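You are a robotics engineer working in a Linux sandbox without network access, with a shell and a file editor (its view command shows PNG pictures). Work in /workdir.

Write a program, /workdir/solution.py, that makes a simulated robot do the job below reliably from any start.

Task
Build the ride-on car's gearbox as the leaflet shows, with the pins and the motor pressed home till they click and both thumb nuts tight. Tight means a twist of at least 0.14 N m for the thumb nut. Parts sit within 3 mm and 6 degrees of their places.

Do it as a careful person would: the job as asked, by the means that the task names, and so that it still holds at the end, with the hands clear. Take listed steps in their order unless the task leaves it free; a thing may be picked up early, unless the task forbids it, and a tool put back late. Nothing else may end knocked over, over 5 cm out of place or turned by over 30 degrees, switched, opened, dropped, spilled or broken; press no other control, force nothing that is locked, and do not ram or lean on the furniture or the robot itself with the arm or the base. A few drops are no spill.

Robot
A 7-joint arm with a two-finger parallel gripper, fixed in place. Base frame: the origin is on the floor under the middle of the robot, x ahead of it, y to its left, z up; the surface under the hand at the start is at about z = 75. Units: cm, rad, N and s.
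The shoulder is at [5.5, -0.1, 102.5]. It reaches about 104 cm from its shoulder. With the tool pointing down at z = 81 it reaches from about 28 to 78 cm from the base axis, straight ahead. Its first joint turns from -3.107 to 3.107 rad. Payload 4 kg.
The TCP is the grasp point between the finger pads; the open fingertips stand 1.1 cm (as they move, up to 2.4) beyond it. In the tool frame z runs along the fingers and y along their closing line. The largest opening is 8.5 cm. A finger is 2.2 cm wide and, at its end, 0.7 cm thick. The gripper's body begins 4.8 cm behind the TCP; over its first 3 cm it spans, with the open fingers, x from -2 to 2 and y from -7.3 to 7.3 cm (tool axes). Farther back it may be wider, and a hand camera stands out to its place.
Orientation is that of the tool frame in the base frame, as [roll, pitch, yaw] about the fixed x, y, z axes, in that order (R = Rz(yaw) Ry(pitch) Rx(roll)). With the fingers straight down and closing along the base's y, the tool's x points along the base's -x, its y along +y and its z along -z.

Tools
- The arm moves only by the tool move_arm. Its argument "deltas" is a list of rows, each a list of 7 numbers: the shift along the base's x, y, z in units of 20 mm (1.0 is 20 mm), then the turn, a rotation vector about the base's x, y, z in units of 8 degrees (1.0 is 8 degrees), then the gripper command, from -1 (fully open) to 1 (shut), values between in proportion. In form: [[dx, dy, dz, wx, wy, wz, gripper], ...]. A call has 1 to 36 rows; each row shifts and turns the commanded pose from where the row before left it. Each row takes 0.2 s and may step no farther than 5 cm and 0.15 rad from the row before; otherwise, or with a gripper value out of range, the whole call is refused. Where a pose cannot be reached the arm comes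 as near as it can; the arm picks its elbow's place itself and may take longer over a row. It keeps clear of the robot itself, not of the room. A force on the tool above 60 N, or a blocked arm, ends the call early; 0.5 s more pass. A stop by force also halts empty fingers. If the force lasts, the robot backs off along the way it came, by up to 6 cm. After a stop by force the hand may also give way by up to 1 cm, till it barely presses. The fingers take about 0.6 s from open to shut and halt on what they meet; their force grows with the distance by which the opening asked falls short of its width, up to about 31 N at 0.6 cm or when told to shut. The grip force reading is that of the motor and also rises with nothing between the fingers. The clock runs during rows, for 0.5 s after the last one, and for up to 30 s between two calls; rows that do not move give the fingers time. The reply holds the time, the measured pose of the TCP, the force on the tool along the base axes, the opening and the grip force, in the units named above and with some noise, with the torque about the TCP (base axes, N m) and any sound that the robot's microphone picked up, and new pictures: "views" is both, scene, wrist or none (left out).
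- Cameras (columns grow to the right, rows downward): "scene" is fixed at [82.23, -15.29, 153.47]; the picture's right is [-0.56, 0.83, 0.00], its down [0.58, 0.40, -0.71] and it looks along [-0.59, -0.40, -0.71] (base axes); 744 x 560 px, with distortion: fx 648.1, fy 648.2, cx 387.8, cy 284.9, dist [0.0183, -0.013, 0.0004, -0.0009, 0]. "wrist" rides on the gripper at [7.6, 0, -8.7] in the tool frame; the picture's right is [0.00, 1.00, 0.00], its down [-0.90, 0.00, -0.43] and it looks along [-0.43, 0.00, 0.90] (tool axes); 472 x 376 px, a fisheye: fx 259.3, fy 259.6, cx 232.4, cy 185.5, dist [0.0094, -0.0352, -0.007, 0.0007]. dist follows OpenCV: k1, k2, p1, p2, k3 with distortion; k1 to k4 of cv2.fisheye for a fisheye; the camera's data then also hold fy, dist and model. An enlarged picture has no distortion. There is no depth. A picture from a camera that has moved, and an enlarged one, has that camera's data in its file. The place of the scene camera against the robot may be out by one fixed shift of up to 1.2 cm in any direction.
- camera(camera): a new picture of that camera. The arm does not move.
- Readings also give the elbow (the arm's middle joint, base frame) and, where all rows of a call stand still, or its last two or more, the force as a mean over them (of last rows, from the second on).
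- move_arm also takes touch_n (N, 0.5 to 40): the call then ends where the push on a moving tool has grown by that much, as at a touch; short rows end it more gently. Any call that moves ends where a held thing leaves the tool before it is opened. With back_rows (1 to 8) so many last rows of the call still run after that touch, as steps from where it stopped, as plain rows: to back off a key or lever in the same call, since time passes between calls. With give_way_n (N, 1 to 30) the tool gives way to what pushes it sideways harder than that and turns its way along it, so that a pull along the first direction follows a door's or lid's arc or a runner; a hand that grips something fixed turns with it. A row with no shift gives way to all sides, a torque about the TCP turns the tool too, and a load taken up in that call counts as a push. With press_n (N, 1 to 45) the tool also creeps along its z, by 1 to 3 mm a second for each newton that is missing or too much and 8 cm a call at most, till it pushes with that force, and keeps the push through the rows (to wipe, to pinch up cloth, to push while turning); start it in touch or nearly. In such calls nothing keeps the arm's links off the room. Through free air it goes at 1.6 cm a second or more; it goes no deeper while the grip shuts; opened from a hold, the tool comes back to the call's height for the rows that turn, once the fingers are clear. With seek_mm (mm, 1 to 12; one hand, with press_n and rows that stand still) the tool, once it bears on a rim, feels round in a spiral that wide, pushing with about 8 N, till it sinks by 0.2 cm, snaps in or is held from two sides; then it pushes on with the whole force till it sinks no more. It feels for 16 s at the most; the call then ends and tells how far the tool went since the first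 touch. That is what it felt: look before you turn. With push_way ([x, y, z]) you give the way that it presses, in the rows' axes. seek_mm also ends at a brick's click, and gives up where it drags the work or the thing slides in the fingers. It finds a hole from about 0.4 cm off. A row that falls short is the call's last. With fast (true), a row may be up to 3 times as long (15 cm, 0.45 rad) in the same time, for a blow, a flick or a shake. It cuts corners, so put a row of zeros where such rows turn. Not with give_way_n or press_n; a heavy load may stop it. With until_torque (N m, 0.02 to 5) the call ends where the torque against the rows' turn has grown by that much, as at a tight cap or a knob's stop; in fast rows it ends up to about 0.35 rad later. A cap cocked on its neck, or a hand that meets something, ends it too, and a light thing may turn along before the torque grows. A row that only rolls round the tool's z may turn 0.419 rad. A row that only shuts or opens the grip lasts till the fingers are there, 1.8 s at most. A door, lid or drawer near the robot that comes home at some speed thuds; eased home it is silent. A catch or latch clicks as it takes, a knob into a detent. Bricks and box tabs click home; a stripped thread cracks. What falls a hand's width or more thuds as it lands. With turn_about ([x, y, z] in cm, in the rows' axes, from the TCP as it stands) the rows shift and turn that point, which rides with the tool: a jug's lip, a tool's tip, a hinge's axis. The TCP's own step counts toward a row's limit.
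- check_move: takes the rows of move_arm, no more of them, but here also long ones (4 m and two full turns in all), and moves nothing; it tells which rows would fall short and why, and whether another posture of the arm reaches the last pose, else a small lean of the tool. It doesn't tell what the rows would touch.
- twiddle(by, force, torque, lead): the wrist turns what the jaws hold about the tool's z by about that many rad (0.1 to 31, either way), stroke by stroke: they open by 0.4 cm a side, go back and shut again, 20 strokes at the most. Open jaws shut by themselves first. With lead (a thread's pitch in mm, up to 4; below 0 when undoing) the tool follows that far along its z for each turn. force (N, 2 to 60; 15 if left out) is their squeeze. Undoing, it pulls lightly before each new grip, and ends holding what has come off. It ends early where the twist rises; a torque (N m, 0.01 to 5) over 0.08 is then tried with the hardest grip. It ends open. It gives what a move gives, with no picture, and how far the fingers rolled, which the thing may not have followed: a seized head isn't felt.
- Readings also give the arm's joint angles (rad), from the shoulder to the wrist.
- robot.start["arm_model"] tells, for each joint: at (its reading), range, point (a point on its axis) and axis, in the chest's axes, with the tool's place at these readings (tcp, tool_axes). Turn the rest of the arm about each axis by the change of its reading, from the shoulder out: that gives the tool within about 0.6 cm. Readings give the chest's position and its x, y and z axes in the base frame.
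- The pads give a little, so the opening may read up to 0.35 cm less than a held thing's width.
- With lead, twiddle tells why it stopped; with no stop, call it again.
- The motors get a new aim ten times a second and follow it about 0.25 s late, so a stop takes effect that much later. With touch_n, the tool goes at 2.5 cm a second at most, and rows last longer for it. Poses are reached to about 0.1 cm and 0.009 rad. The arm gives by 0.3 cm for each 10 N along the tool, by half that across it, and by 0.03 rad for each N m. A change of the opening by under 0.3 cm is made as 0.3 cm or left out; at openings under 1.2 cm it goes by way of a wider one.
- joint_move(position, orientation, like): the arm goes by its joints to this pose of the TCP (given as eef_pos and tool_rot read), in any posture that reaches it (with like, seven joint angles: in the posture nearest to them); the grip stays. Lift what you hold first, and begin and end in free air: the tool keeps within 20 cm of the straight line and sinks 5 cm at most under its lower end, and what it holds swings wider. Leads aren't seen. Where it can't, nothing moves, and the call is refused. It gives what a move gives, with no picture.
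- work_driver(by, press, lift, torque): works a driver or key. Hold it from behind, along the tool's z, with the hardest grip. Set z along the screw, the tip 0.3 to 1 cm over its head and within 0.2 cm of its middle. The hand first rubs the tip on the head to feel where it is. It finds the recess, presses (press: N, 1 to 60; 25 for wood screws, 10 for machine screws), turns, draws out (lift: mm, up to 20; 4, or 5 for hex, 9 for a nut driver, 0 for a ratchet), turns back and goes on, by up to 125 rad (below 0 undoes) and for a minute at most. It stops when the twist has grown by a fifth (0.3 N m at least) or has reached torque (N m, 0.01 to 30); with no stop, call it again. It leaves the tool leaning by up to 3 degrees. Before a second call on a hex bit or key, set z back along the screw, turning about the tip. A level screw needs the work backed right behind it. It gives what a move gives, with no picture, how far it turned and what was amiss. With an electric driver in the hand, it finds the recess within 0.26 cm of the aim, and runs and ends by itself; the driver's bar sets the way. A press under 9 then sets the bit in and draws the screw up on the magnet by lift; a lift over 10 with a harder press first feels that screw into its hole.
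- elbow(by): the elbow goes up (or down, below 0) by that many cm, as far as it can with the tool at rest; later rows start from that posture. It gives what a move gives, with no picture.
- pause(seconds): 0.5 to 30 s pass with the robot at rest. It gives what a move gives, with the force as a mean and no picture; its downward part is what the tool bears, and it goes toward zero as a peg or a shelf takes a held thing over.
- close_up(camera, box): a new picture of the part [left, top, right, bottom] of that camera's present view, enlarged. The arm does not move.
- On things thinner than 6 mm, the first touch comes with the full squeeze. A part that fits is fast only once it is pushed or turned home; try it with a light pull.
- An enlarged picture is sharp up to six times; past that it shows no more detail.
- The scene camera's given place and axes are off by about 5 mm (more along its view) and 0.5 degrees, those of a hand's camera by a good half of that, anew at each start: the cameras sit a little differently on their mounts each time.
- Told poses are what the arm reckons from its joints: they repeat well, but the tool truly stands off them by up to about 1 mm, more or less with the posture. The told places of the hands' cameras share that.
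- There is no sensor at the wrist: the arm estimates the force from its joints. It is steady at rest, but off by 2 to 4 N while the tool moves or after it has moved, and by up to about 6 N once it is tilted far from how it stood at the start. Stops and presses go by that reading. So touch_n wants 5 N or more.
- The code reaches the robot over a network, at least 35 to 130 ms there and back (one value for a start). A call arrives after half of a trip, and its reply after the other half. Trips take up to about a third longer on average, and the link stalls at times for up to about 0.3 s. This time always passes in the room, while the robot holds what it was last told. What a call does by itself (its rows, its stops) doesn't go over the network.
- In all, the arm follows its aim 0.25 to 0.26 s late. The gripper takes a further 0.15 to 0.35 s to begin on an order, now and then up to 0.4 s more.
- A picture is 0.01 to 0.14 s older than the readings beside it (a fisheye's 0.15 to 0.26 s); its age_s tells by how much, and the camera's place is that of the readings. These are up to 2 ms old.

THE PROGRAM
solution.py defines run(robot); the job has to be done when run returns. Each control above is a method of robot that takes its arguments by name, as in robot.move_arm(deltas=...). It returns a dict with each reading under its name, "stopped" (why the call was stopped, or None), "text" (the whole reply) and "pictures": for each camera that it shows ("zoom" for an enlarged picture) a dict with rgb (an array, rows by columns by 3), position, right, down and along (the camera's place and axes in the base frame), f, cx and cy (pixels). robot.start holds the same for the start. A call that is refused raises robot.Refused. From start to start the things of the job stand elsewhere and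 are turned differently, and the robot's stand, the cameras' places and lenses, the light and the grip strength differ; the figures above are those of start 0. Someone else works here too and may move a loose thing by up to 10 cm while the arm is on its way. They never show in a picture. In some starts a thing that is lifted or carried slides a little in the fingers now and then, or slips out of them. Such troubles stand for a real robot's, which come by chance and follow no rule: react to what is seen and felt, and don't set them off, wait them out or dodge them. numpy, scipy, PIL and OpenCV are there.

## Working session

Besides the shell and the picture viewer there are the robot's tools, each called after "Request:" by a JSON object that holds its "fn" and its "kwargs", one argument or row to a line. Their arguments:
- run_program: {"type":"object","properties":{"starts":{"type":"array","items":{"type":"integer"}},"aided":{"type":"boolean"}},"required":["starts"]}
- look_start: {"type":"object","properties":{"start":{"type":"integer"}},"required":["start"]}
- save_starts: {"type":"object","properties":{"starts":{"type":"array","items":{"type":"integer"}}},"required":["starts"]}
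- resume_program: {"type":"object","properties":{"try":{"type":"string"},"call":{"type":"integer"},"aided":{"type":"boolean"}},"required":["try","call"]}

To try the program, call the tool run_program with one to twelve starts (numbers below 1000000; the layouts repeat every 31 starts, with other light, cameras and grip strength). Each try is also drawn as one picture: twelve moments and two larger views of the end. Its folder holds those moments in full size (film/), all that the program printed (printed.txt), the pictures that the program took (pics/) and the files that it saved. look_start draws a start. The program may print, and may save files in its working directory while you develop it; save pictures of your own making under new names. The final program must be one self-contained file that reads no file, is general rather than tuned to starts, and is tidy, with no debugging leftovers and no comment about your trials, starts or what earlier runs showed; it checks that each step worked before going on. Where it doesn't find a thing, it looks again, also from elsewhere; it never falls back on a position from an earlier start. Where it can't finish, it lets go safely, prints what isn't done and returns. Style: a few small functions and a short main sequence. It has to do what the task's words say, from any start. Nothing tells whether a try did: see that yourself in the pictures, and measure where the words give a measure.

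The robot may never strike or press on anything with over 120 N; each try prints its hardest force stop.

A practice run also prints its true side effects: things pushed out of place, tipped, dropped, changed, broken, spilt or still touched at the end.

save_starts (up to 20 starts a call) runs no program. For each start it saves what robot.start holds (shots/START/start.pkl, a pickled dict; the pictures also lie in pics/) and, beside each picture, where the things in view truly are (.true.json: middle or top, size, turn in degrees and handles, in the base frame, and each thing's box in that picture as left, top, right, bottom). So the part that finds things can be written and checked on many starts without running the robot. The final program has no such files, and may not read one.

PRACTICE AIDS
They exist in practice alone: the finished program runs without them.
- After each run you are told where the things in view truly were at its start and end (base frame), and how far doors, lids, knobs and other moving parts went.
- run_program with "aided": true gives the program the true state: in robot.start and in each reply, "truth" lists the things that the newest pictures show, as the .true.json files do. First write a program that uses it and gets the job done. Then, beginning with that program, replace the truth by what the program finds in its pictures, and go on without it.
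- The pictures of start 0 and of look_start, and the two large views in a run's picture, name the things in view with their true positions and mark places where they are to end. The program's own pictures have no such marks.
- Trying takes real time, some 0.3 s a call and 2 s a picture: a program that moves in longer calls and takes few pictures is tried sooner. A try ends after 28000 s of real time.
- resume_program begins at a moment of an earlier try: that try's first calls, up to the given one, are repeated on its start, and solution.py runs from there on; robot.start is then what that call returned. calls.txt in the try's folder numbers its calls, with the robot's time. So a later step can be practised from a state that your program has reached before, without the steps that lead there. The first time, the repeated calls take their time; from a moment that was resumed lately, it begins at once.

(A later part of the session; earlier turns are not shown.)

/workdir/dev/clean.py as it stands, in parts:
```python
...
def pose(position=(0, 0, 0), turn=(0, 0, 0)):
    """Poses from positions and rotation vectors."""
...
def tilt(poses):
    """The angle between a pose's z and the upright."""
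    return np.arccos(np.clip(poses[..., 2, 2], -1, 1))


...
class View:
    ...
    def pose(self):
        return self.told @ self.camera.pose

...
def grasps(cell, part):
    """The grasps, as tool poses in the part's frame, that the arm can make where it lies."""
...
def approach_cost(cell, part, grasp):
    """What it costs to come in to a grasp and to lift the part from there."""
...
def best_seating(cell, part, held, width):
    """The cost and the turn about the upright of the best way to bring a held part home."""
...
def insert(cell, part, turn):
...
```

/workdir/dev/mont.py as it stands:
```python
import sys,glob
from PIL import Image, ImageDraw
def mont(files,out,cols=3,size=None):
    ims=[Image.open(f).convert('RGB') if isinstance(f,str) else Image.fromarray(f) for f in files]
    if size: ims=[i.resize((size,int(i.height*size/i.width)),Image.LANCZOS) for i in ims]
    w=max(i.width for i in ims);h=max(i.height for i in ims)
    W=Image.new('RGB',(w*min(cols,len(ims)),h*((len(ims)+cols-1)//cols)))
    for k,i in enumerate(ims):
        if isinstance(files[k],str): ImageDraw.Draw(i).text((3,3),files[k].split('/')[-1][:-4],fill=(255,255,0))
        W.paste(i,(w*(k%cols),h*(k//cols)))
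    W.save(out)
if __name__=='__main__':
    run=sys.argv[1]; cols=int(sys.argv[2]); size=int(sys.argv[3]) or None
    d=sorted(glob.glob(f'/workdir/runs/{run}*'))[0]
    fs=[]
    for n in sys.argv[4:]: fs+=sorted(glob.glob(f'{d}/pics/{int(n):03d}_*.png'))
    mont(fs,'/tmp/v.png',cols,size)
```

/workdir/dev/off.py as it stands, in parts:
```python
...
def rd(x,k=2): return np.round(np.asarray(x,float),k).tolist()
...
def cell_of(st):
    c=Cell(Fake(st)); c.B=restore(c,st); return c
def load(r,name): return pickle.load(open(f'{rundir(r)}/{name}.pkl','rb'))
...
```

```bash
cd /workdir; cat dev/hooks.py 2>/dev/null || ls dev/src; cat dev/off.py; cat dev/lg.sh
```

```text
# ================= dev hooks =================
import os, sys, time, pickle, functools, traceback
DEV = dict(calls=0, n=0, cell=None, truth={}, depth=0)
def rd(x, k=2): return np.round(np.asarray(x, float), k).tolist()
def log(*a):
    c = DEV['cell']; print('%6.0f #%d' % (c.arm.reply['clock'] if c else 0, DEV['calls']), ' ' * DEV['depth'], *a, file=DEV['log'], flush=True)
class Rec:
    def __init__(s, r): s.r = r; s.start = r.start; s.Refused = r.Refused
    def __getattr__(s, n):
        def f(**k):
            DEV['calls'] += 1
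            try: r = getattr(s.r, n)(**k)
            except s.Refused as e: log('REFUSED', n, e); raise
            if 'truth' in r:
                for name in {t['name'] for t in r['truth']}: DEV['truth'][name] = (DEV['calls'], [t for t in r['truth'] if t['name'] == name])
                print(DEV['calls'], [(t['name'], t.get('centre'), t.get('tilt'), t.get('yaw')) for t in r['truth']], file=DEV['tf'], flush=True)
            if n != 'close_up':
                ex = [l for l in r['text'].split('\n') if l and not l.startswith(("joints allow", 'clock', 'eef_pos', 'tool_rot', 'force:', 'wrist_torque', 'grip_width', 'grasp_force', 'joint ang', 'elbow', 'chest', 'mean force'))]
                print('%6.0f #%d' % (r['clock'], DEV['calls']), n, len(k.get('deltas', [])), r['eef_pos'], 'F', r['force'], 'w', r['grip_width'], 'q', rd(r['joint angles'], 1), ex, file=DEV['raw'], flush=True)
                for l in ex:
                    if 'as much as was ask' not in l and 'strokes' not in l: log('!', l[:230])
            return r
        return f
def state(cell):
    return dict(bodies={b.name: (None if b.pose is None else b.pose.copy(), b.held) for b in [cell.board, cell.fittings, cell.case, cell.leaflet] + cell.parts},
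                cams={n: (c.pose.copy(), c.wood.copy()) for n, c in cell.arm.cameras.items()}, todo=[p.name for p in cell.to_do], aim=cell.arm.aim, opening=cell.arm.opening, lenses={n: {**l, 'rgb': np.zeros(l['rgb'].shape[:2] + (0,))} for n, l in cell.arm.lenses.items()}, reply={k: v for k, v in cell.arm.reply.items() if k != 'pictures'})
def restore(cell, st):
    B = {b.name: b for b in [cell.board, cell.fittings, cell.case, cell.leaflet] + cell.parts}
    for n, (p, h) in st['bodies'].items():
        B[n].pose, B[n].held = p, h
        if h: cell.arm.load = B[n]
    for n, (p, w) in st['cams'].items(): cell.arm.cameras[n].pose, cell.arm.cameras[n].wood = p, w
    cell.to_do = [B[n] for n in st['todo']]; cell.arm.aim = st['aim']; cell.arm.opening = st['opening']; cell.arm.lenses = st['lenses']
    return B
def save(name, obj):
    pickle.dump(obj, open(name + '.pkl', 'wb'))
_zoom = Arm.zoom
def zoom(self, name, target, half):
    vs = _zoom(self, name, target, half)
    for v in vs:
        v.id = DEV['calls']; p = dict(v.picture); p['rgb'] = cv2.imencode('.png', p['rgb'])[1]
        save('v%04d' % v.id, dict(picture=p, name=name, tool=self.tool, width=self.width))
    return vs
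Arm.zoom = zoom
def local(b):
    c = DEV['cell']
    if b.pose is None: return 'None'
    if b.held: return 'hand %s ax %s' % (rd(b.pose[:3, 3]), rd(b.pose[:3, 2], 3))
    T = b.pose if b is c.case or c.case.pose is None else inv(c.case.pose) @ b.pose
    return '%s t%.1f y%.1f' % (rd(T[:3, 3]), np.degrees(tilt(T)), np.degrees(heading_of(T[:, 0] if not b.shape.symmetric or b.seat is None else T[:, 2])))
def truth(b):
    c = DEV['cell']; key = ''.join(x for x in b.name if not x.isdigit()).strip(); T = [(n, t) for k, (n, ts) in DEV['truth'].items() if k.endswith(key) for t in ts if 'centre' in t]
    if not T or b.pose is None: return ''
    W = b.where(c.arm.tool); m = point(W, b.shape.centre); n, t = min(T, key=lambda x: norm(x[1]['centre'] - m))
    return 'ERR@%d %s tilt %.0f/%s' % (n, rd(m - t['centre'], 1), np.degrees(tilt(W)), t.get('tilt'))
_fit = fit
def fit(views, spreads, world, **k):
    c = DEV['cell']
    if DEV.get('insearch') or c is None: return _fit(views, spreads, world, **k)
    before = state(c); old = {t: t.pose for t in spreads}; _fit(views, spreads, world, **k); DEV['n'] += 1
    nm = lambda t: t.name if isinstance(t, Body) else [n for n, x in c.arm.cameras.items() if x is t][0]
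    save('f%03d' % DEV['n'], dict(kind='fit', views=[v.id for v in views], spreads={nm(t): s for t, s in spreads.items()}, k=k, before=before, after=state(c)))
    log('fit%d' % DEV['n'], [v.id for v in views], ' | '.join('%s d%s r%.1f' % (nm(t), rd(difference(old[t], t.pose)[:3]), np.degrees(norm(difference(old[t], t.pose)[3:]))) + (' a%s' % rd([agreement([v], t, world) for v in views]) if isinstance(t, Body) and t.shape is not BOARD else '') for t in spreads))
_search = search
def search(views, body, world, guesses, reach, rise=0, **k):
    c = DEV['cell']; before = state(c); DEV['insearch'] = 1; t = time.time()
    try: s = _search(views, body, world, guesses, reach, rise, **k)
    finally: DEV['insearch'] = 0
    DEV['n'] += 1
    save('f%03d' % DEV['n'], dict(kind='search', views=[v.id for v in views], body=body.name, guesses=guesses, reach=reach, rise=rise, k=k, before=before, after=state(c), score=s))
    log('search%d' % DEV['n'], body.name, [v.id for v in views], 'score %.2f' % s, local(body), '%.1fs' % (time.time() - t))
    return s
def traced(name, show=None):
    f = globals()[name]
    def g(*a, **k):
        t = time.time()
        try: r = f(*a, **k)
        except Setback as e: log(name, 'SETBACK', e); raise
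        if show: log(name, show(r, *a))
        return r
    globals()[name] = g
def gtxt(r, cell, part):
    T = part.pose @ r.tool
    return '%s cost %.2f lean %.0f slant %.0f w %.1f at %s twist %.0f' % (part.name, r.cost, np.degrees(np.pi - tilt(r.tool)), np.degrees(np.pi - tilt(T)), r.width, rd(r.tool[:3, 3]), np.degrees(posture(T)[6]))
traced('choose_grasp', gtxt)
traced('push', lambda r, arm, part, d, f: '%.2f of %.2f off %s lag %.2f F %s%s' % (r, d, rd((part.where(arm.tool)[:3, 3] - mouth_of(part))[:2]), arm.lag, arm.reply['force'], ' CLICK' * arm.clicked))
traced('dragging', lambda r, c, p: r)
traced('measure_gap', lambda r, c, p, v: local(p) + ' ' + truth(p))
traced('inspect', lambda r, c, p: '%s %s %s %s' % (r, p.name, local(p), truth(p)))
traced('check', lambda r, c, p: '%s left %.2f off %s' % (local(p), p.seat.travel - depth_of(p, None), rd((p.pose[:3, 3] - mouth_of(p))[:2])) + ' ' + truth(p))
traced('pick', lambda r, c, p: 'w %.2f %s' % (c.arm.width, local(p)))
traced('set_down', lambda r, c, p: local(p))
traced('measure_case', lambda r, c: '%s %s he %s' % (r, local(c.case), rd(difference(np.eye(4), c.arm.cameras['wrist'].pose), 3)))
traced('survey', lambda r, c, v, ps, *a: '; '.join(p.name + ' ' + local(p) + ' ' + truth(p) for p in ps))
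traced('attempt', lambda r, c, p: '%s %s' % (p.name, 'HOME' if r else 'not home'))
_install = install
def install(cell, part):
    save('s_%s' % part.name.replace(' ', ''), state(cell)); log('=====', part.name)
    if part.name == OPT.get('stop'): raise Setback('dev stop')
    _install(cell, part)
_Cell = Cell
def Cell(robot):
    if OPT.get('resume'): robot.start = {**robot.start, 'pictures': {}}
    DEV['cell'] = _Cell(robot); return DEV['cell']
_prepare = prepare
def prepare(cell):
    if OPT.get('resume'): restore(cell, pickle.load(open(OPT['resume'], 'rb')))
    else: _prepare(cell)
_run = run
def run(robot):
    DEV['log'] = open('log.txt', 'w'); DEV['raw'] = open('raw.txt', 'w'); DEV['tf'] = open('truth.txt', 'w'); t = time.time()
    try: _run(Rec(robot))
    except Exception: log(traceback.format_exc()); raise
    finally: log('end, real %.0f s' % (time.time() - t), 'TODO', [p.name for p in DEV['cell'].to_do]); save('s_end', state(DEV['cell']))
"offline helpers"
import sys,glob,pickle,os,time,numpy as np,cv2
os.system('cat /workdir/dev/src/*.py > /workdir/dev/clean.py')
sys.path[:0]=['/workdir/dev','/workdir']
from clean import *
import clean
from mont import mont
_h=open('/workdir/dev/hooks.py').read(); exec(_h[_h.index('def state'):_h.index('def save')])
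def rd(x,k=2): return np.round(np.asarray(x,float),k).tolist()
def rundir(r): return sorted(glob.glob(f'/workdir/runs/{r}'+('' if 'start' in r else '*')))[0]
class Fake:
    def __init__(s,st): s.start={**st['reply'],'pictures':st['lenses']}
def cell_of(st):
    c=Cell(Fake(st)); c.B=restore(c,st); return c
def load(r,name): return pickle.load(open(f'{rundir(r)}/{name}.pkl','rb'))
def view(r,i,c):
    d=load(r,'v%04d'%i); p=d['picture']; p['rgb']=cv2.imdecode(p['rgb'],1); v=View(p,c.arm.cameras[d['name']],d['tool'],d['width']); v.id=i; return v
def draw(v,bodies,world,crop=None):
    im=v.picture['rgb'].copy()
    for b,col in zip(bodies,[(255,0,255),(0,255,255),(255,255,0)]*9):
        if b.pose is None: continue
        T=b.where(v.tool); l,n=v.edges(b.shape,T,[w for w in world if w is not b])
        for p in v.project(apply(T,l))[0] if len(l) else []: cv2.circle(im,tuple(np.round(p*16).astype(int)),11,col,-1,cv2.LINE_AA,4)
    if crop:
        (u,),(s,)=v.project(point(bodies[0].where(v.tool),bodies[0].shape.centre)); h=int(crop/s); im=cv2.getRectSubPix(im,(2*h,2*h),tuple(map(float,u))); im=cv2.resize(im,(472,472))
    h,w=im.shape[:2]
    return im if w==472 else cv2.resize(im[:,(w-h)//2:(w+h)//2],(472,472),interpolation=cv2.INTER_AREA)
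def show(r,n,when='after',crop=None):
    f=load(r,'f%03d'%n); c=cell_of(f[when]); bs=[c.B[k] for k in (f['spreads'] if f['kind']=='fit' else [f['body']]) if k in c.B]
    return [draw(view(r,i,c),bs,c.world,crop) for i in f['views']]
if __name__=='__main__':
    ims=[]; 
    for a in sys.argv[3:]:
        if 'start' in a: r=a
        else: ims+=show(r,int(a))
    mont(ims,'/tmp/v.png',int(sys.argv[1]),int(sys.argv[2]) or None)
#!/bin/bash
# lg.sh run 'regex' [from] [to] : filtered log
f=$(ls -d /workdir/runs/$1*| head -1)/log.txt
sed -n "${3:-1},${4:-\$}p" $f | grep -E "${2:-.}" | sed -E 's/^ +//; s/  +/ /g; s/, /,/g' | cut -c1-${W:-190}
```

```bash
cd /workdir; dev/lg.sh 016 'choose_grasp|pick|=====|SETBACK|check|inspect|attempt|!' | cut -c1-170 | head -90
```

```text
0 #1 ! out of reach,approached as far as the arm can: row 1
52 #21 ===== pin 1
91 #25 inspect True pin 1 [-16.1,-6.23,5.17] t179.9 y-24.8 ERR@25 [-0.0,0.0,-0.0] tilt 180/0
91 #25 choose_grasp SETBACK the hand cannot get at it
91 #25 pick SETBACK the hand cannot get at it
91 #25 attempt SETBACK the hand cannot get at it
105 #33 inspect True pin 1 [-16.11,-6.23,5.18] t179.8 y-69.2 ERR@33 [0.0,0.0,-0.0] tilt 180/0
105 #33 choose_grasp SETBACK the hand cannot get at it
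105 #33 pick SETBACK the hand cannot get at it
105 #33 attempt SETBACK the hand cannot get at it
118 #41 inspect True pin 1 [-16.11,-6.2,5.14] t179.8 y-60.8 ERR@41 [-0.0,-0.0,-0.1] tilt 180/0
118 #41 choose_grasp SETBACK the hand cannot get at it
118 #41 pick SETBACK the hand cannot get at it
118 #41 attempt SETBACK the hand cannot get at it
132 #49 inspect True pin 1 [-16.09,-6.22,5.22] t179.9 y-58.1 ERR@49 [-0.0,0.0,0.0] tilt 180/0
132 #49 choose_grasp SETBACK the hand cannot get at it
132 #49 pick SETBACK the hand cannot get at it
132 #49 attempt SETBACK the hand cannot get at it
146 #57 inspect True pin 1 [-16.09,-6.21,5.17] t179.8 y-45.3 ERR@57 [-0.0,-0.0,-0.0] tilt 180/0
146 #57 choose_grasp SETBACK the hand cannot get at it
146 #57 pick SETBACK the hand cannot get at it
146 #57 attempt SETBACK the hand cannot get at it
160 #65 inspect True pin 1 [-16.11,-6.22,5.17] t179.7 y-90.8 ERR@65 [0.0,0.0,-0.0] tilt 180/0
160 #65 choose_grasp SETBACK the hand cannot get at it
160 #65 pick SETBACK the hand cannot get at it
160 #65 attempt SETBACK the hand cannot get at it
174 #73 inspect True pin 1 [-16.09,-6.24,-0.03] t0.2 y125.3 ERR@73 [-0.0,0.0,-0.0] tilt 0/0
174 #73 choose_grasp pin 1 cost 0.03 lean 0 slant 0 w 0.5 at [-0.0,0.0,5.89] twist 42
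191 #78 pick w 0.47 hand [0.01,-0.0,6.04] ax [0.0,0.0,-1.0]
239 #122 ! heard: snap
244 #127 check [-4.71,0.01,0.24] t0.3 y151.4 left -0.06 off [0.01,-0.01] ERR@127 [-0.0,-0.0,-0.0] tilt 0/1
244 #127 attempt pin 1 HOME
244 #127 ===== pin 2
252 #131 inspect True pin 2 [-19.55,-6.18,5.14] t179.8 y18.9 ERR@131 [-0.0,0.0,-0.0] tilt 180/0
252 #131 choose_grasp SETBACK the hand cannot get at it
252 #131 pick SETBACK the hand cannot get at it
252 #131 attempt SETBACK the hand cannot get at it
266 #139 inspect True pin 2 [-19.57,-6.16,-0.03] t0.1 y-139.5 ERR@139 [-0.0,0.0,0.0] tilt 0/0
266 #139 choose_grasp pin 2 cost 0.03 lean 0 slant 0 w 0.5 at [-0.0,0.0,5.89] twist 32
282 #144 pick w 0.47 hand [0.0,-0.0,5.98] ax [0.0,0.0,-1.0]
323 #180 ! heard: snap
331 #185 check [-0.74,1.05,0.22] t0.6 y101.5 left -0.08 off [0.0,0.01] ERR@185 [-0.1,0.0,-0.1] tilt 1/1
331 #185 attempt pin 2 HOME
331 #185 ===== pin 3
339 #189 inspect True pin 3 [-22.9,-6.18,5.12] t179.8 y43.8 ERR@189 [-0.0,-0.0,-0.0] tilt 180/0
339 #189 choose_grasp SETBACK the hand cannot get at it
339 #189 pick SETBACK the hand cannot get at it
339 #189 attempt SETBACK the hand cannot get at it
353 #197 inspect True pin 3 [-22.92,-6.18,5.11] t179.9 y-45.9 ERR@197 [0.0,0.0,-0.0] tilt 180/0
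353 #197 choose_grasp SETBACK the hand cannot get at it
353 #197 pick SETBACK the hand cannot get at it
353 #197 attempt SETBACK the hand cannot get at it
366 #205 inspect True pin 3 [-22.91,-6.19,5.1] t179.8 y-69.1 ERR@205 [-0.0,0.0,-0.1] tilt 180/0
366 #205 choose_grasp SETBACK the hand cannot get at it
366 #205 pick SETBACK the hand cannot get at it
366 #205 attempt SETBACK the hand cannot get at it
380 #213 inspect True pin 3 [-22.91,-6.17,-0.04] t0.1 y-110.6 ERR@213 [-0.0,-0.0,0.0] tilt 0/0
380 #213 choose_grasp pin 3 cost 0.03 lean 0 slant 0 w 0.5 at [-0.0,0.0,5.89] twist 36
400 #218 pick w 0.47 hand [0.08,-0.0,6.01] ax [0.0,0.0,-1.0]
442 #256 ! heard: snap
448 #261 check [1.75,-0.67,0.24] t0.5 y96.4 left -0.06 off [0.05,-0.04] ERR@261 [-0.0,-0.0,-0.0] tilt 1/1
448 #261 attempt pin 3 HOME
448 #261 ===== pin 4
456 #265 inspect True pin 4 [-26.39,-6.14,5.07] t179.8 y-4.0 ERR@265 [0.0,0.0,-0.1] tilt 180/0
456 #265 choose_grasp SETBACK the hand cannot get at it
456 #265 pick SETBACK the hand cannot get at it
456 #265 attempt SETBACK the hand cannot get at it
469 #273 inspect True pin 4 [-26.38,-6.12,-0.06] t0.1 y-99.3 ERR@273 [0.0,-0.0,-0.0] tilt 0/0
469 #273 choose_grasp pin 4 cost 0.03 lean 0 slant 0 w 0.5 at [-0.0,0.0,5.89] twist -2
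488 #278 pick w 0.47 hand [-0.04,-0.0,6.01] ax [-0.0,0.0,-1.0]
541 #327 ! heard: snap
546 #332 check [4.36,0.46,0.25] t0.1 y15.4 left -0.05 off [-0.02,0.01] ERR@332 [0.0,-0.0,-0.0] tilt 0/0
546 #332 attempt pin 4 HOME
546 #332 ===== output gear
555 #336 inspect True output gear [27.9,12.12,-0.07] t0.1 y-75.0 ERR@336 [-0.0,0.0,-0.0] tilt 0/0
555 #336 choose_grasp output gear cost 0.45 lean 0 slant 0 w 2.1 at [0.0,0.0,3.36] twist -4
573 #341 pick w 2.07 hand [-0.26,-0.0,3.36] ax [-0.0,0.0,-1.0]
621 #381 check [-4.68,0.0,1.12] t0.1 y166.9 left -0.01 off [-0.04,0.01] ERR@381 [0.0,-0.0,-0.0] tilt 0/0
621 #381 attempt output gear HOME
621 #381 ===== blue gear
628 #385 inspect True blue gear [-1.54,-10.63,-0.0] t0.1 y-87.4 ERR@385 [-0.0,0.0,0.1] tilt 0/0
628 #385 choose_grasp blue gear cost 2.58 lean 24 slant 24 w 1.3 at [0.09,-0.16,4.52] twist -9
669 #390 pick w 1.23 hand [1.48,-0.0,4.27] ax [-0.407,0.0,-0.914]
708 #424 check [-0.7,1.04,1.18] t0.1 y80.8 left 0.05 off [-0.02,0.03] ERR@424 [-0.1,-0.0,0.0] tilt 0/0
708 #424 attempt blue gear HOME
708 #424 ===== orange gear
717 #428 inspect True orange gear [32.13,-2.08,-0.08] t0.1 y-80.8 ERR@428 [-0.0,0.0,-0.0] tilt 0/0
717 #428 choose_grasp orange gear cost 2.27 lean 18 slant 18 w 1.3 at [0.02,0.07,4.53] twist -4
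754 #433 pick w 1.23 hand [1.18,-0.0,4.36] ax [-0.309,0.0,-0.951]
800 #472 check [1.83,-0.72,2.11] t0.1 y-131.1 left 0.01 off [-0.01,0.03] ERR@472 [0.0,-0.0,-0.0] tilt 0/0
```

View /workdir/start0/pics/000_scene.png

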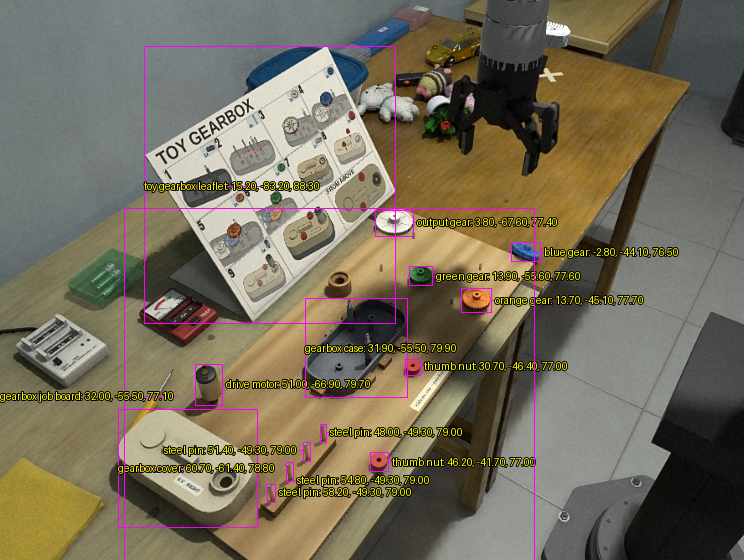

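```bash
cd /workdir; cat > /tmp/t1.py <<'E'
import sys; sys.path.insert(0,'/workdir/dev')
from off import *
r='016_start14'
for nm,part in (('s_bluegear','blue gear'),('s_orangegear','orange gear'),('s_greengear','green gear')):
    c=cell_of(load(r,nm)); p=c.B[part]
    print(part, rd(inv(c.case.pose)@p.pose)[0:3], np.degrees(tilt(p.pose)))
    p.pose=pose(p.pose[:3,3]); p.pose[2,3]=76.4
    t=time.time(); G=grasps(c,p); print(len(G),time.time()-t)
    G=sorted(G,key=lambda g:g.cost)
    for g in G[:60:6]:
        print(round(g.cost,2), g.width, rd(g.tool[:3,3]), round(np.degrees(np.pi-tilt(g.tool))), round(approach_cost(c,p,g),2), round(best_seating(c,p,inv(g.tool),g.width)[0],2))
E
python3 /tmp/t1.py; dev/lg.sh 016 'green|SETBACK' 200 | head -40 | cut -c1-170
```

```text
blue gear [[-1.0, 0.03, -0.05, -1.57], [-0.03, -1.0, -0.06, -10.48], [-0.05, -0.06, 1.0, -0.4]] 4.550933566263575
710 1.5235567092895508
0.47 1.3 [-0.0, 0.0, 3.19] 0 0.23 inf
0.47 1.3 [-0.0, -0.0, 3.19] 0 0.49 inf
0.47 1.3 [0.0, 0.0, 3.19] 0 0.02 inf
0.47 1.3 [0.0, 0.0, 3.19] 0 0.04 inf
0.82 1.3 [0.09, 0.02, 3.03] 6 0.22 inf
0.82 1.3 [0.05, 0.08, 3.03] 6 0.15 inf
0.82 1.3 [-0.02, 0.09, 3.03] 6 0.63 inf
0.82 1.3 [-0.09, -0.02, 3.03] 6 0.49 inf
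0.82 1.3 [0.0, -0.09, 3.03] 6 0.03 inf
0.82 1.3 [0.08, -0.05, 3.03] 6 0.21 inf
orange gear [[-0.99, 0.0, -0.13, 32.33], [-0.0, -1.0, 0.0, -2.23], [-0.13, 0.0, 0.99, -0.72]] 7.332282432867808
688 1.511716365814209
0.47 1.3 [-0.0, 0.0, 3.19] 0 0.13 inf
0.47 1.3 [0.0, -0.0, 3.19] 0 0.2 inf
0.47 1.3 [0.0, 0.0, 3.19] 0 0.02 inf
0.47 1.3 [0.0, 0.0, 3.19] 0 0.02 inf
0.82 1.3 [0.09, 0.02, 3.03] 6 0.16 inf
0.82 1.3 [0.05, 0.08, 3.03] 6 0.66 inf
0.82 1.3 [-0.08, 0.05, 3.03] 6 0.15 inf
0.82 1.3 [-0.09, -0.02, 3.03] 6 0.05 inf
0.82 1.3 [0.0, -0.09, 3.03] 6 0.03 inf
0.82 1.3 [0.08, -0.05, 3.03] 6 0.05 inf
green gear [[-1.0, 0.02, -0.03, 14.92], [-0.02, -1.0, 0.0, 11.78], [-0.03, 0.0, 1.0, -0.03]] 2.0280960227624365
701 1.5768449306488037
0.48 1.3 [-0.0, 0.0, 3.19] 0 0.09 inf
0.48 1.3 [0.0, -0.0, 3.19] 0 0.59 inf
0.48 1.3 [0.0, 0.0, 3.19] 0 0.07 inf
0.48 1.3 [-0.0, 0.0, 3.19] 0 0.06 inf
0.82 1.3 [-0.1, 0.0, 3.03] 6 0.12 inf
0.82 1.3 [-0.07, -0.07, 3.03] 6 0.37 inf
0.82 1.3 [-0.09, 0.05, 3.03] 6 0.32 inf
0.82 1.3 [-0.1, -0.03, 3.03] 6 0.09 inf
0.82 1.3 [0.0, -0.1, 3.03] 6 0.09 inf
0.82 1.3 [0.09, -0.05, 3.03] 6 0.09 inf
800 #472 ===== green gear
810 #476 search135 green gear [474,476] score 0.93 [14.81,11.3,-0.15] t15.4 y85.3 3.4s
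810 #476 fit136 [474,476] green gear d[0.0,-0.02,0.03] r2.2 a[1.0,0.85]
810 #476 inspect True green gear [14.81,11.32,-0.12] t14.7 y85.2 ERR@476 [0.0,0.2,-0.1] tilt 15/0
810 #476 choose_grasp green gear cost 1.47 lean 6 slant 14 w 1.3 at [-0.06,-0.24,4.38] twist 62
828 #478 fit137 [478] green gear d[-0.08,-0.02,0.0] r0.0 a[0.59]
834 #480 pick SETBACK the fingers missed it
834 #480 attempt SETBACK the fingers missed it
850 #488 search138 green gear [486,488] score 0.91 [14.61,11.04,-0.13] t16.1 y83.5 3.4s
850 #488 fit139 [486,488] green gear d[0.02,-0.01,-0.0] r2.4 a[0.93,0.86]
850 #488 inspect True green gear [14.59,11.05,-0.13] t16.0 y82.0 ERR@488 [0.0,0.3,-0.1] tilt 16/0
850 #488 choose_grasp green gear cost 0.80 lean 0 slant 16 w 1.3 at [-0.0,-0.0,4.29] twist 41
865 #490 fit140 [490] green gear d[-0.09,-0.03,0.0] r0.1 a[0.61]
868 #491 pick SETBACK the fingers met something
868 #491 attempt SETBACK the fingers met something
883 #499 search141 green gear [497,499] score 0.89 [14.57,11.46,-0.19] t0.4 y-173.7 3.5s
883 #499 fit142 [497,499] green gear d[-0.01,-0.01,0.0] r0.7 a[0.95,0.85]
883 #499 fit143 [497,499] green gear d[-0.01,0.0,0.08] r0.0 a[0.95,0.86]
883 #499 inspect True green gear [14.56,11.46,-0.11] t0.1 y-66.7 ERR@499 [-0.0,0.0,-0.1] tilt 0/0
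883 #499 choose_grasp green gear cost 1.51 lean 18 slant 18 w 1.3 at [-0.08,-0.08,3.05] twist -50
918 #501 fit144 [501] green gear d[0.07,0.09,0.02] r0.2 a[0.76]
921 #502 pick SETBACK the fingers met something
921 #502 attempt SETBACK the fingers met something
937 #510 search145 green gear [508,510] score 0.99 [14.44,11.37,-0.12] t1.6 y-100.2 3.5s
937 #510 fit146 [508,510] green gear d[0.02,0.01,0.02] r0.9 a[1.07,0.93]
937 #510 fit147 [508,510] green gear d[0.01,-0.02,-0.01] r0.0 a[1.06,0.93]
937 #510 inspect True green gear [14.43,11.32,-0.11] t0.1 y-67.0 ERR@510 [0.0,-0.1,-0.1] tilt 0/0
937 #510 choose_grasp green gear cost 1.51 lean 18 slant 18 w 1.3 at [-0.08,-0.08,3.05] twist -54
972 #512 fit148 [512] green gear d[0.03,0.05,0.02] r0.2 a[0.82]
975 #513 pick SETBACK the fingers met something
975 #513 attempt SETBACK the fingers met something
990 #521 search149 green gear [519,521] score 0.92 [14.41,11.32,-0.1] t1.1 y-54.9 3.3s
990 #521 fit150 [519,521] green gear d[-0.0,-0.0,0.02] r0.2 a[0.98,0.87]
990 #521 fit151 [519,521] green gear d[0.0,-0.01,0.01] r0.0 a[0.96,0.87]
990 #521 inspect True green gear [14.44,11.29,-0.07] t0.1 y-67.6 ERR@521 [0.0,-0.0,-0.0] tilt 0/0
990 #521 choose_grasp green gear cost 1.51 lean 18 slant 18 w 1.3 at [-0.1,-0.06,3.05] twist -64
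1026 #523 fit152 [523] green gear d[0.06,0.02,0.01] r0.1 a[0.85]
1029 #524 pick SETBACK the fingers met something
1029 #524 attempt SETBACK the fingers met something
1044 #532 search153 green gear [530,532] score 0.97 [14.43,11.33,-0.15] t1.7 y-100.7 3.0s
```

```bash
cd /workdir; awk '{split($2,a,"#"); if (a[2]>=333 && a[2]<=382) print}' runs/016_start14/raw.txt | sed -E 's/ q \[[^]]*\]//; s/, /,/g' | cut -c1-150; dev/lg.sh 016 . | awk '{split($2,a,"#"); if (a[2]>=336 && a[2]<=381) print}' | cut -c1-220
```

```text
   553 #333 move_arm 21 [9.25,-49.95,88.63] F [-0.6,3.3,-1.0] w 1.27 []
   555 #335 move_arm 9 [-0.76,-49.59,88.63] F [3.6,2.5,-1.4] w 1.27 []
   566 #337 move_arm 11 [3.87,-57.88,83.78] F [2.5,1.4,0.5] w 3.4 []
   570 #339 move_arm 15 [3.89,-57.87,79.81] F [0.2,2.2,-2.2] w 3.4 []
   571 #340 move_arm 3 [3.91,-57.85,79.74] F [1.3,3.7,0.1] w 2.07 []
   573 #341 move_arm 6 [3.88,-57.87,82.82] F [-0.6,3.1,-4.1] w 2.07 []
   578 #342 move_arm 20 [32.37,-43.48,88.22] F [-1.1,1.6,-1.6] w 2.07 []
   581 #345 move_arm 7 [36.64,-45.87,85.96] F [0.7,2.6,0.6] w 2.07 []
   584 #348 move_arm 2 [36.64,-45.87,85.96] F [0.7,2.6,0.7] w 2.07 []
   585 #349 move_arm 2 [36.69,-45.75,85.99] F [-0.5,2.9,0.2] w 2.07 []
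   586 #350 move_arm 2 [36.67,-45.62,85.98] F [1.0,1.2,-0.6] w 2.07 []
   587 #351 move_arm 2 [36.66,-45.61,85.96] F [0.9,1.1,-0.6] w 2.07 []
   588 #352 move_arm 2 [36.75,-45.67,85.97] F [0.3,0.6,-1.3] w 2.07 []
   589 #353 move_arm 2 [36.82,-45.57,85.96] F [0.6,2.1,-1.5] w 2.07 []
   590 #354 move_arm 2 [36.67,-45.64,85.95] F [1.6,1.8,-0.3] w 2.07 []
   591 #355 move_arm 2 [36.74,-45.52,85.93] F [0.7,0.4,-1.0] w 2.07 []
   592 #356 move_arm 2 [36.74,-45.56,85.84] F [0.7,2.3,-1.4] w 2.07 []
   593 #357 move_arm 2 [36.78,-45.56,85.69] F [-0.4,2.3,-1.0] w 2.07 []
   594 #358 move_arm 2 [36.75,-45.56,85.57] F [0.4,2.5,-1.4] w 2.07 []
   596 #359 move_arm 2 [36.74,-45.55,85.46] F [0.2,0.6,-0.7] w 2.07 []
   596 #360 move_arm 2 [36.77,-45.54,85.37] F [-1.0,1.1,-0.4] w 2.07 []
   598 #361 move_arm 2 [36.77,-45.57,85.09] F [1.2,1.6,-0.8] w 2.07 []
   599 #362 move_arm 2 [36.76,-45.57,85.01] F [1.5,1.9,-2.1] w 2.07 []
   600 #363 move_arm 2 [36.76,-45.56,84.9] F [1.0,2.1,-0.7] w 2.07 []
   601 #364 move_arm 2 [36.78,-45.56,84.76] F [0.9,1.3,-1.1] w 2.07 []
   604 #365 move_arm 16 [36.73,-45.62,81.92] F [0.7,2.8,0.2] w 2.07 []
   606 #366 move_arm 2 [36.72,-45.63,81.82] F [3.1,2.3,-1.5] w 2.07 []
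   607 #367 move_arm 2 [36.72,-45.59,81.69] F [1.3,2.3,-2.1] w 2.07 []
   608 #368 move_arm 2 [36.72,-45.61,81.59] F [0.5,3.4,-0.6] w 2.07 []
   609 #369 move_arm 2 [36.73,-45.61,81.48] F [0.7,1.9,0.3] w 2.07 []
   610 #370 move_arm 2 [36.72,-45.6,81.24] F [0.0,1.1,0.3] w 2.07 []
   611 #371 move_arm 2 [36.72,-45.61,81.13] F [-0.4,1.6,0.5] w 2.07 []
   612 #372 move_arm 2 [36.72,-45.61,81.01] F [-0.1,1.6,0.7] w 2.07 []
   613 #373 move_arm 2 [36.72,-45.62,80.91] F [-0.3,1.4,-0.4] w 2.07 []
   614 #374 move_arm 2 [36.72,-45.63,80.9] F [-0.7,1.7,2.0] w 2.07 []
   615 #375 move_arm 2 [36.73,-45.63,80.9] F [-1.0,2.1,4.0] w 2.07 []
   616 #376 move_arm 2 [36.73,-45.64,80.9] F [-1.7,3.2,7.3] w 2.07 []
   617 #377 move_arm 1 [36.73,-45.64,80.91] F [-0.3,1.4,0.3] w 2.07 []
   618 #378 move_arm 3 [36.72,-45.64,80.9] F [-0.6,1.6,-0.4] w 2.83 []
   621 #379 move_arm 8 [36.78,-45.61,85.44] F [1.2,0.6,-2.3] w 2.83 []
   626 #382 move_arm 13 [33.02,-26.7,89.04] F [1.2,0.7,-1.0] w 2.83 []
555 #336 search96 output gear [334,336] score 1.42 [27.9,12.13,-0.05] t0.8 y177.3 2.8s
555 #336 fit97 [334,336] output gear d[-0.0,0.0,-0.02] r0.4 a[1.42,1.33]
555 #336 fit98 [334,336] output gear d[-0.01,0.0,-0.0] r0.0 a[1.42,1.27]
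555 #336 inspect True output gear [27.9,12.12,-0.07] t0.1 y-75.0 ERR@336 [-0.0,0.0,-0.0] tilt 0/0
555 #336 choose_grasp output gear cost 0.45 lean 0 slant 0 w 2.1 at [0.0,0.0,3.36] twist -4
566 #338 fit99 [338] output gear d[0.01,0.01,0.01] r0.3 a[1.13]
573 #341 pick w 2.07 hand [-0.26,-0.0,3.36] ax [-0.0,0.0,-1.0]
578 #343 fit100 [343] pin 1 d[-0.02,0.05,0.0] r0.1 a[0.47]
578 #344 fit101 [344] output gear d[0.01,-0.01,0.01] r0.2 a[0.67]
578 #344 search102 output gear [344] score 0.67 hand [-0.5,-0.01,3.68] ax [0.029,-0.002,-1.0] 0.3s
581 #347 fit103 [347] case d[-0.0,0.0,0.0] r0.0 a[0.95] | scene d[0.0,-0.0,0.0] r0.0
581 #347 fit104 [346,347] output gear d[0.02,-0.02,-0.03] r0.2 a[0.6,1.06]
581 #347 search105 output gear [346,347] score 0.83 hand [-0.23,-0.03,3.33] ax [-0.001,-0.007,-1.0] 0.6s
581 #347 fit106 [343,346,347] output gear d[0.0,0.01,0.0] r0.1 a[0.39,0.64,1.05] | case d[-0.03,-0.03,-0.0] r0.1 a[1.21,1.01,0.96] | pin 1 d[-0.0,-0.0,0.0] r0.0 a[0.47,0.0,0.61] | scene d[0.
581 #347 measure_gap hand [-0.23,-0.01,3.33] ax [0.0,-0.005,-1.0] ERR@347 [-0.0,-0.0,-0.1] tilt 0/0
601 #364 push 0.44 of 0.30 off [0.05,0.05] lag 0.03 F [0.9,1.3,-1.1]
616 #376 push 4.30 of 4.35 off [0.0,-0.03] lag 0.43 F [-1.7,3.2,7.3]
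621 #381 fit107 [381] case d[0.0,-0.0,0.0] r0.0 a[1.44] | scene d[-0.0,0.04,-0.0] r0.0
621 #381 fit108 [380,381] output gear d[-0.03,-0.02,-0.02] r0.0 a[0.94,1.11] | case d[-0.0,-0.03,-0.01] r0.1 a[1.08,1.44] | pin 1 d[0.01,-0.05,-0.0] r0.1 a[1.06,0.74] | scene d[0.03,-0.01,0.
621 #381 check [-4.68,0.0,1.12] t0.1 y166.9 left -0.01 off [-0.04,0.01] ERR@381 [0.0,-0.0,-0.0] tilt 0/0
621 #381 attempt output gear HOME
621 #381 ===== blue gear
```

```bash
cd /workdir; ls runs/016_start14 | grep -v pkl; head -c 900 runs/016_start14/calls.txt; echo; awk '{split($2,a,"#"); if (a[2]>=73 && a[2]<=131) print}' runs/016_start14/raw.txt | sed -E 's/ q \[[^]]*\]//; s/, /,/g' | cut -c1-110
```

```text
calls.txt
film
film.png
log.txt
pics
printed.txt
raw.txt
solution.py
truth.txt
1 1.8 s elbow
2 1.9 s close_up
3 14.9 s move_arm
4 15.1 s close_up
5 20.8 s move_arm
6 20.9 s close_up
7 28.8 s move_arm
8 30.9 s move_arm
9 31.0 s close_up
10 36.5 s move_arm
11 36.6 s close_up
12 41.6 s move_arm
13 41.7 s close_up
14 44.8 s move_arm
15 45.0 s close_up
16 48.3 s move_arm
17 48.5 s close_up
18 51.8 s move_arm
19 51.9 s close_up
20 52.1 s close_up
21 52.3 s close_up
22 88.1 s move_arm
23 88.3 s close_up
24 90.9 s move_arm
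25 91.0 s close_up
26 95.3 s move_arm
27 96.6 s move_arm
28 97.6 s move_arm
29 98.9 s move_arm
30 101.9 s move_arm
31 102.1 s close_up
32 104.6 s move_arm
33 104.7 s close_up
34 109.2 s move_arm
35 110.5 s move_arm
36 111.5 s move_arm
37 112.7 s move_arm
38 115.8 s move_arm
39 115.9 s close_up
40 118.4 s move_arm
41 118.5 s close_up
42 123.0 s move_arm
43 124.3 s move_arm
44 125.3 s move_arm
45 126.5 s move_arm
46 129.6 s move_arm
47 129.7 s close_up
48 
   183 #74 move_arm 14 [47.99,-39.47,86.39] F [0.1,3.3,-2.2] w 1.77 []
   187 #76 move_arm 15 [47.97,-39.47,82.4] F [-1.7,1.9,-0.3] w 1.77 []
   189 #77 move_arm 3 [47.98,-39.42,82.41] F [-0.1,2.5,-0.5] w 0.47 []
   191 #78 move_arm 6 [47.94,-39.48,85.42] F [0.1,0.9,-2.1] w 0.47 []
   195 #79 move_arm 16 [36.56,-45.63,91.02] F [1.1,1.5,-1.2] w 0.47 []
   198 #82 move_arm 10 [36.52,-45.66,85.08] F [1.4,2.1,0.3] w 0.47 []
   201 #85 move_arm 2 [36.53,-45.66,85.09] F [1.5,2.2,0.0] w 0.47 []
   202 #86 move_arm 2 [36.57,-45.55,85.05] F [1.0,1.4,-1.2] w 0.47 []
   203 #87 move_arm 2 [36.57,-45.55,85.05] F [0.9,1.4,-1.3] w 0.47 []
   204 #88 move_arm 2 [36.63,-45.49,85.08] F [0.6,1.6,-0.9] w 0.47 []
   205 #89 move_arm 2 [36.55,-45.44,85.1] F [0.7,1.5,-0.3] w 0.47 []
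   206 #90 move_arm 2 [36.54,-45.44,84.98] F [1.2,0.3,-0.3] w 0.47 []
   207 #91 move_arm 2 [36.55,-45.49,84.84] F [0.1,3.3,-0.8] w 0.47 []
   208 #92 move_arm 2 [36.54,-45.44,84.73] F [0.4,3.5,-0.6] w 0.47 []
   209 #93 move_arm 2 [36.55,-45.47,84.56] F [2.0,2.6,-0.4] w 0.47 []
   210 #94 move_arm 2 [36.55,-45.47,84.51] F [2.1,3.1,0.7] w 0.47 []
   211 #95 move_arm 2 [36.54,-45.5,84.41] F [2.1,3.0,2.9] w 0.47 []
   212 #96 move_arm 2 [36.55,-45.51,84.36] F [1.9,3.9,3.1] w 0.47 []
   213 #97 move_arm 2 [36.56,-45.5,84.3] F [1.8,5.5,4.5] w 0.47 []
   214 #98 move_arm 2 [36.55,-45.5,84.03] F [1.6,4.4,2.0] w 0.47 []
   216 #99 move_arm 2 [36.55,-45.51,83.9] F [-0.1,3.8,2.5] w 0.47 []
   217 #100 move_arm 2 [36.57,-45.54,83.76] F [-0.6,2.2,2.9] w 0.47 []
   218 #101 move_arm 2 [36.58,-45.54,83.72] F [-0.5,2.5,4.2] w 0.47 []
   219 #102 move_arm 2 [36.56,-45.52,83.7] F [-1.3,2.9,5.4] w 0.47 []
   220 #103 move_arm 2 [36.57,-45.53,83.65] F [-1.1,2.8,7.2] w 0.47 []
   221 #104 move_arm 2 [36.57,-45.51,83.61] F [-1.2,2.2,8.7] w 0.47 []
   222 #105 move_arm 2 [36.59,-45.54,83.54] F [-0.9,2.3,9.6] w 0.47 []
   223 #106 move_arm 2 [36.59,-45.54,83.54] F [-1.2,2.6,10.4] w 0.47 []
   224 #107 move_arm 2 [36.59,-45.55,83.5] F [-1.3,3.0,11.9] w 0.47 []
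   226 #108 move_arm 9 [36.51,-45.49,84.1] F [0.0,0.3,-2.9] w 0.47 []
   228 #111 move_arm 4 [36.52,-45.5,83.62] F [0.2,1.0,-2.6] w 0.47 []
   229 #112 move_arm 2 [36.55,-45.49,83.54] F [1.3,1.3,0.0] w 0.47 []
   230 #113 move_arm 2 [36.55,-45.49,83.54] F [0.4,2.2,2.9] w 0.47 []
   232 #114 move_arm 2 [36.56,-45.5,83.54] F [0.1,2.7,4.8] w 0.47 []
   232 #115 move_arm 2 [36.56,-45.5,83.54] F [-0.1,3.1,6.4] w 0.47 []
   234 #116 move_arm 2 [36.57,-45.51,83.53] F [-0.4,3.4,8.1] w 0.47 []
   235 #117 move_arm 2 [36.59,-45.53,83.51] F [0.4,3.0,9.9] w 0.47 []
   236 #118 move_arm 2 [36.59,-45.54,83.49] F [0.0,3.6,11.5] w 0.47 []
   237 #119 move_arm 2 [36.57,-45.57,83.07] F [1.8,3.7,8.3] w 0.47 []
   238 #120 move_arm 2 [36.56,-45.56,82.97] F [2.0,3.2,7.4] w 0.47 []
   239 #121 move_arm 2 [36.58,-45.56,82.83] F [-0.8,2.9,7.0] w 0.47 []
   240 #122 move_arm 2 [36.58,-45.55,82.68] F [-0.1,3.1,7.6] w 0.47 ['heard: snap']
   241 #123 move_arm 1 [36.54,-45.48,82.7] F [1.2,1.3,-1.8] w 0.47 []
   242 #124 move_arm 3 [36.56,-45.49,82.81] F [-0.2,1.6,-0.9] w 1.27 []
   244 #125 move_arm 8 [36.52,-45.49,87.33] F [-0.3,1.6,-1.6] w 1.27 []
   249 #128 move_arm 13 [48.57,-30.47,89.96] F [-1.0,3.6,-0.2] w 1.27 []
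   252 #130 move_arm 9 [42.16,-38.01,89.91] F [1.0,2.4,-1.5] w 1.27 []
```

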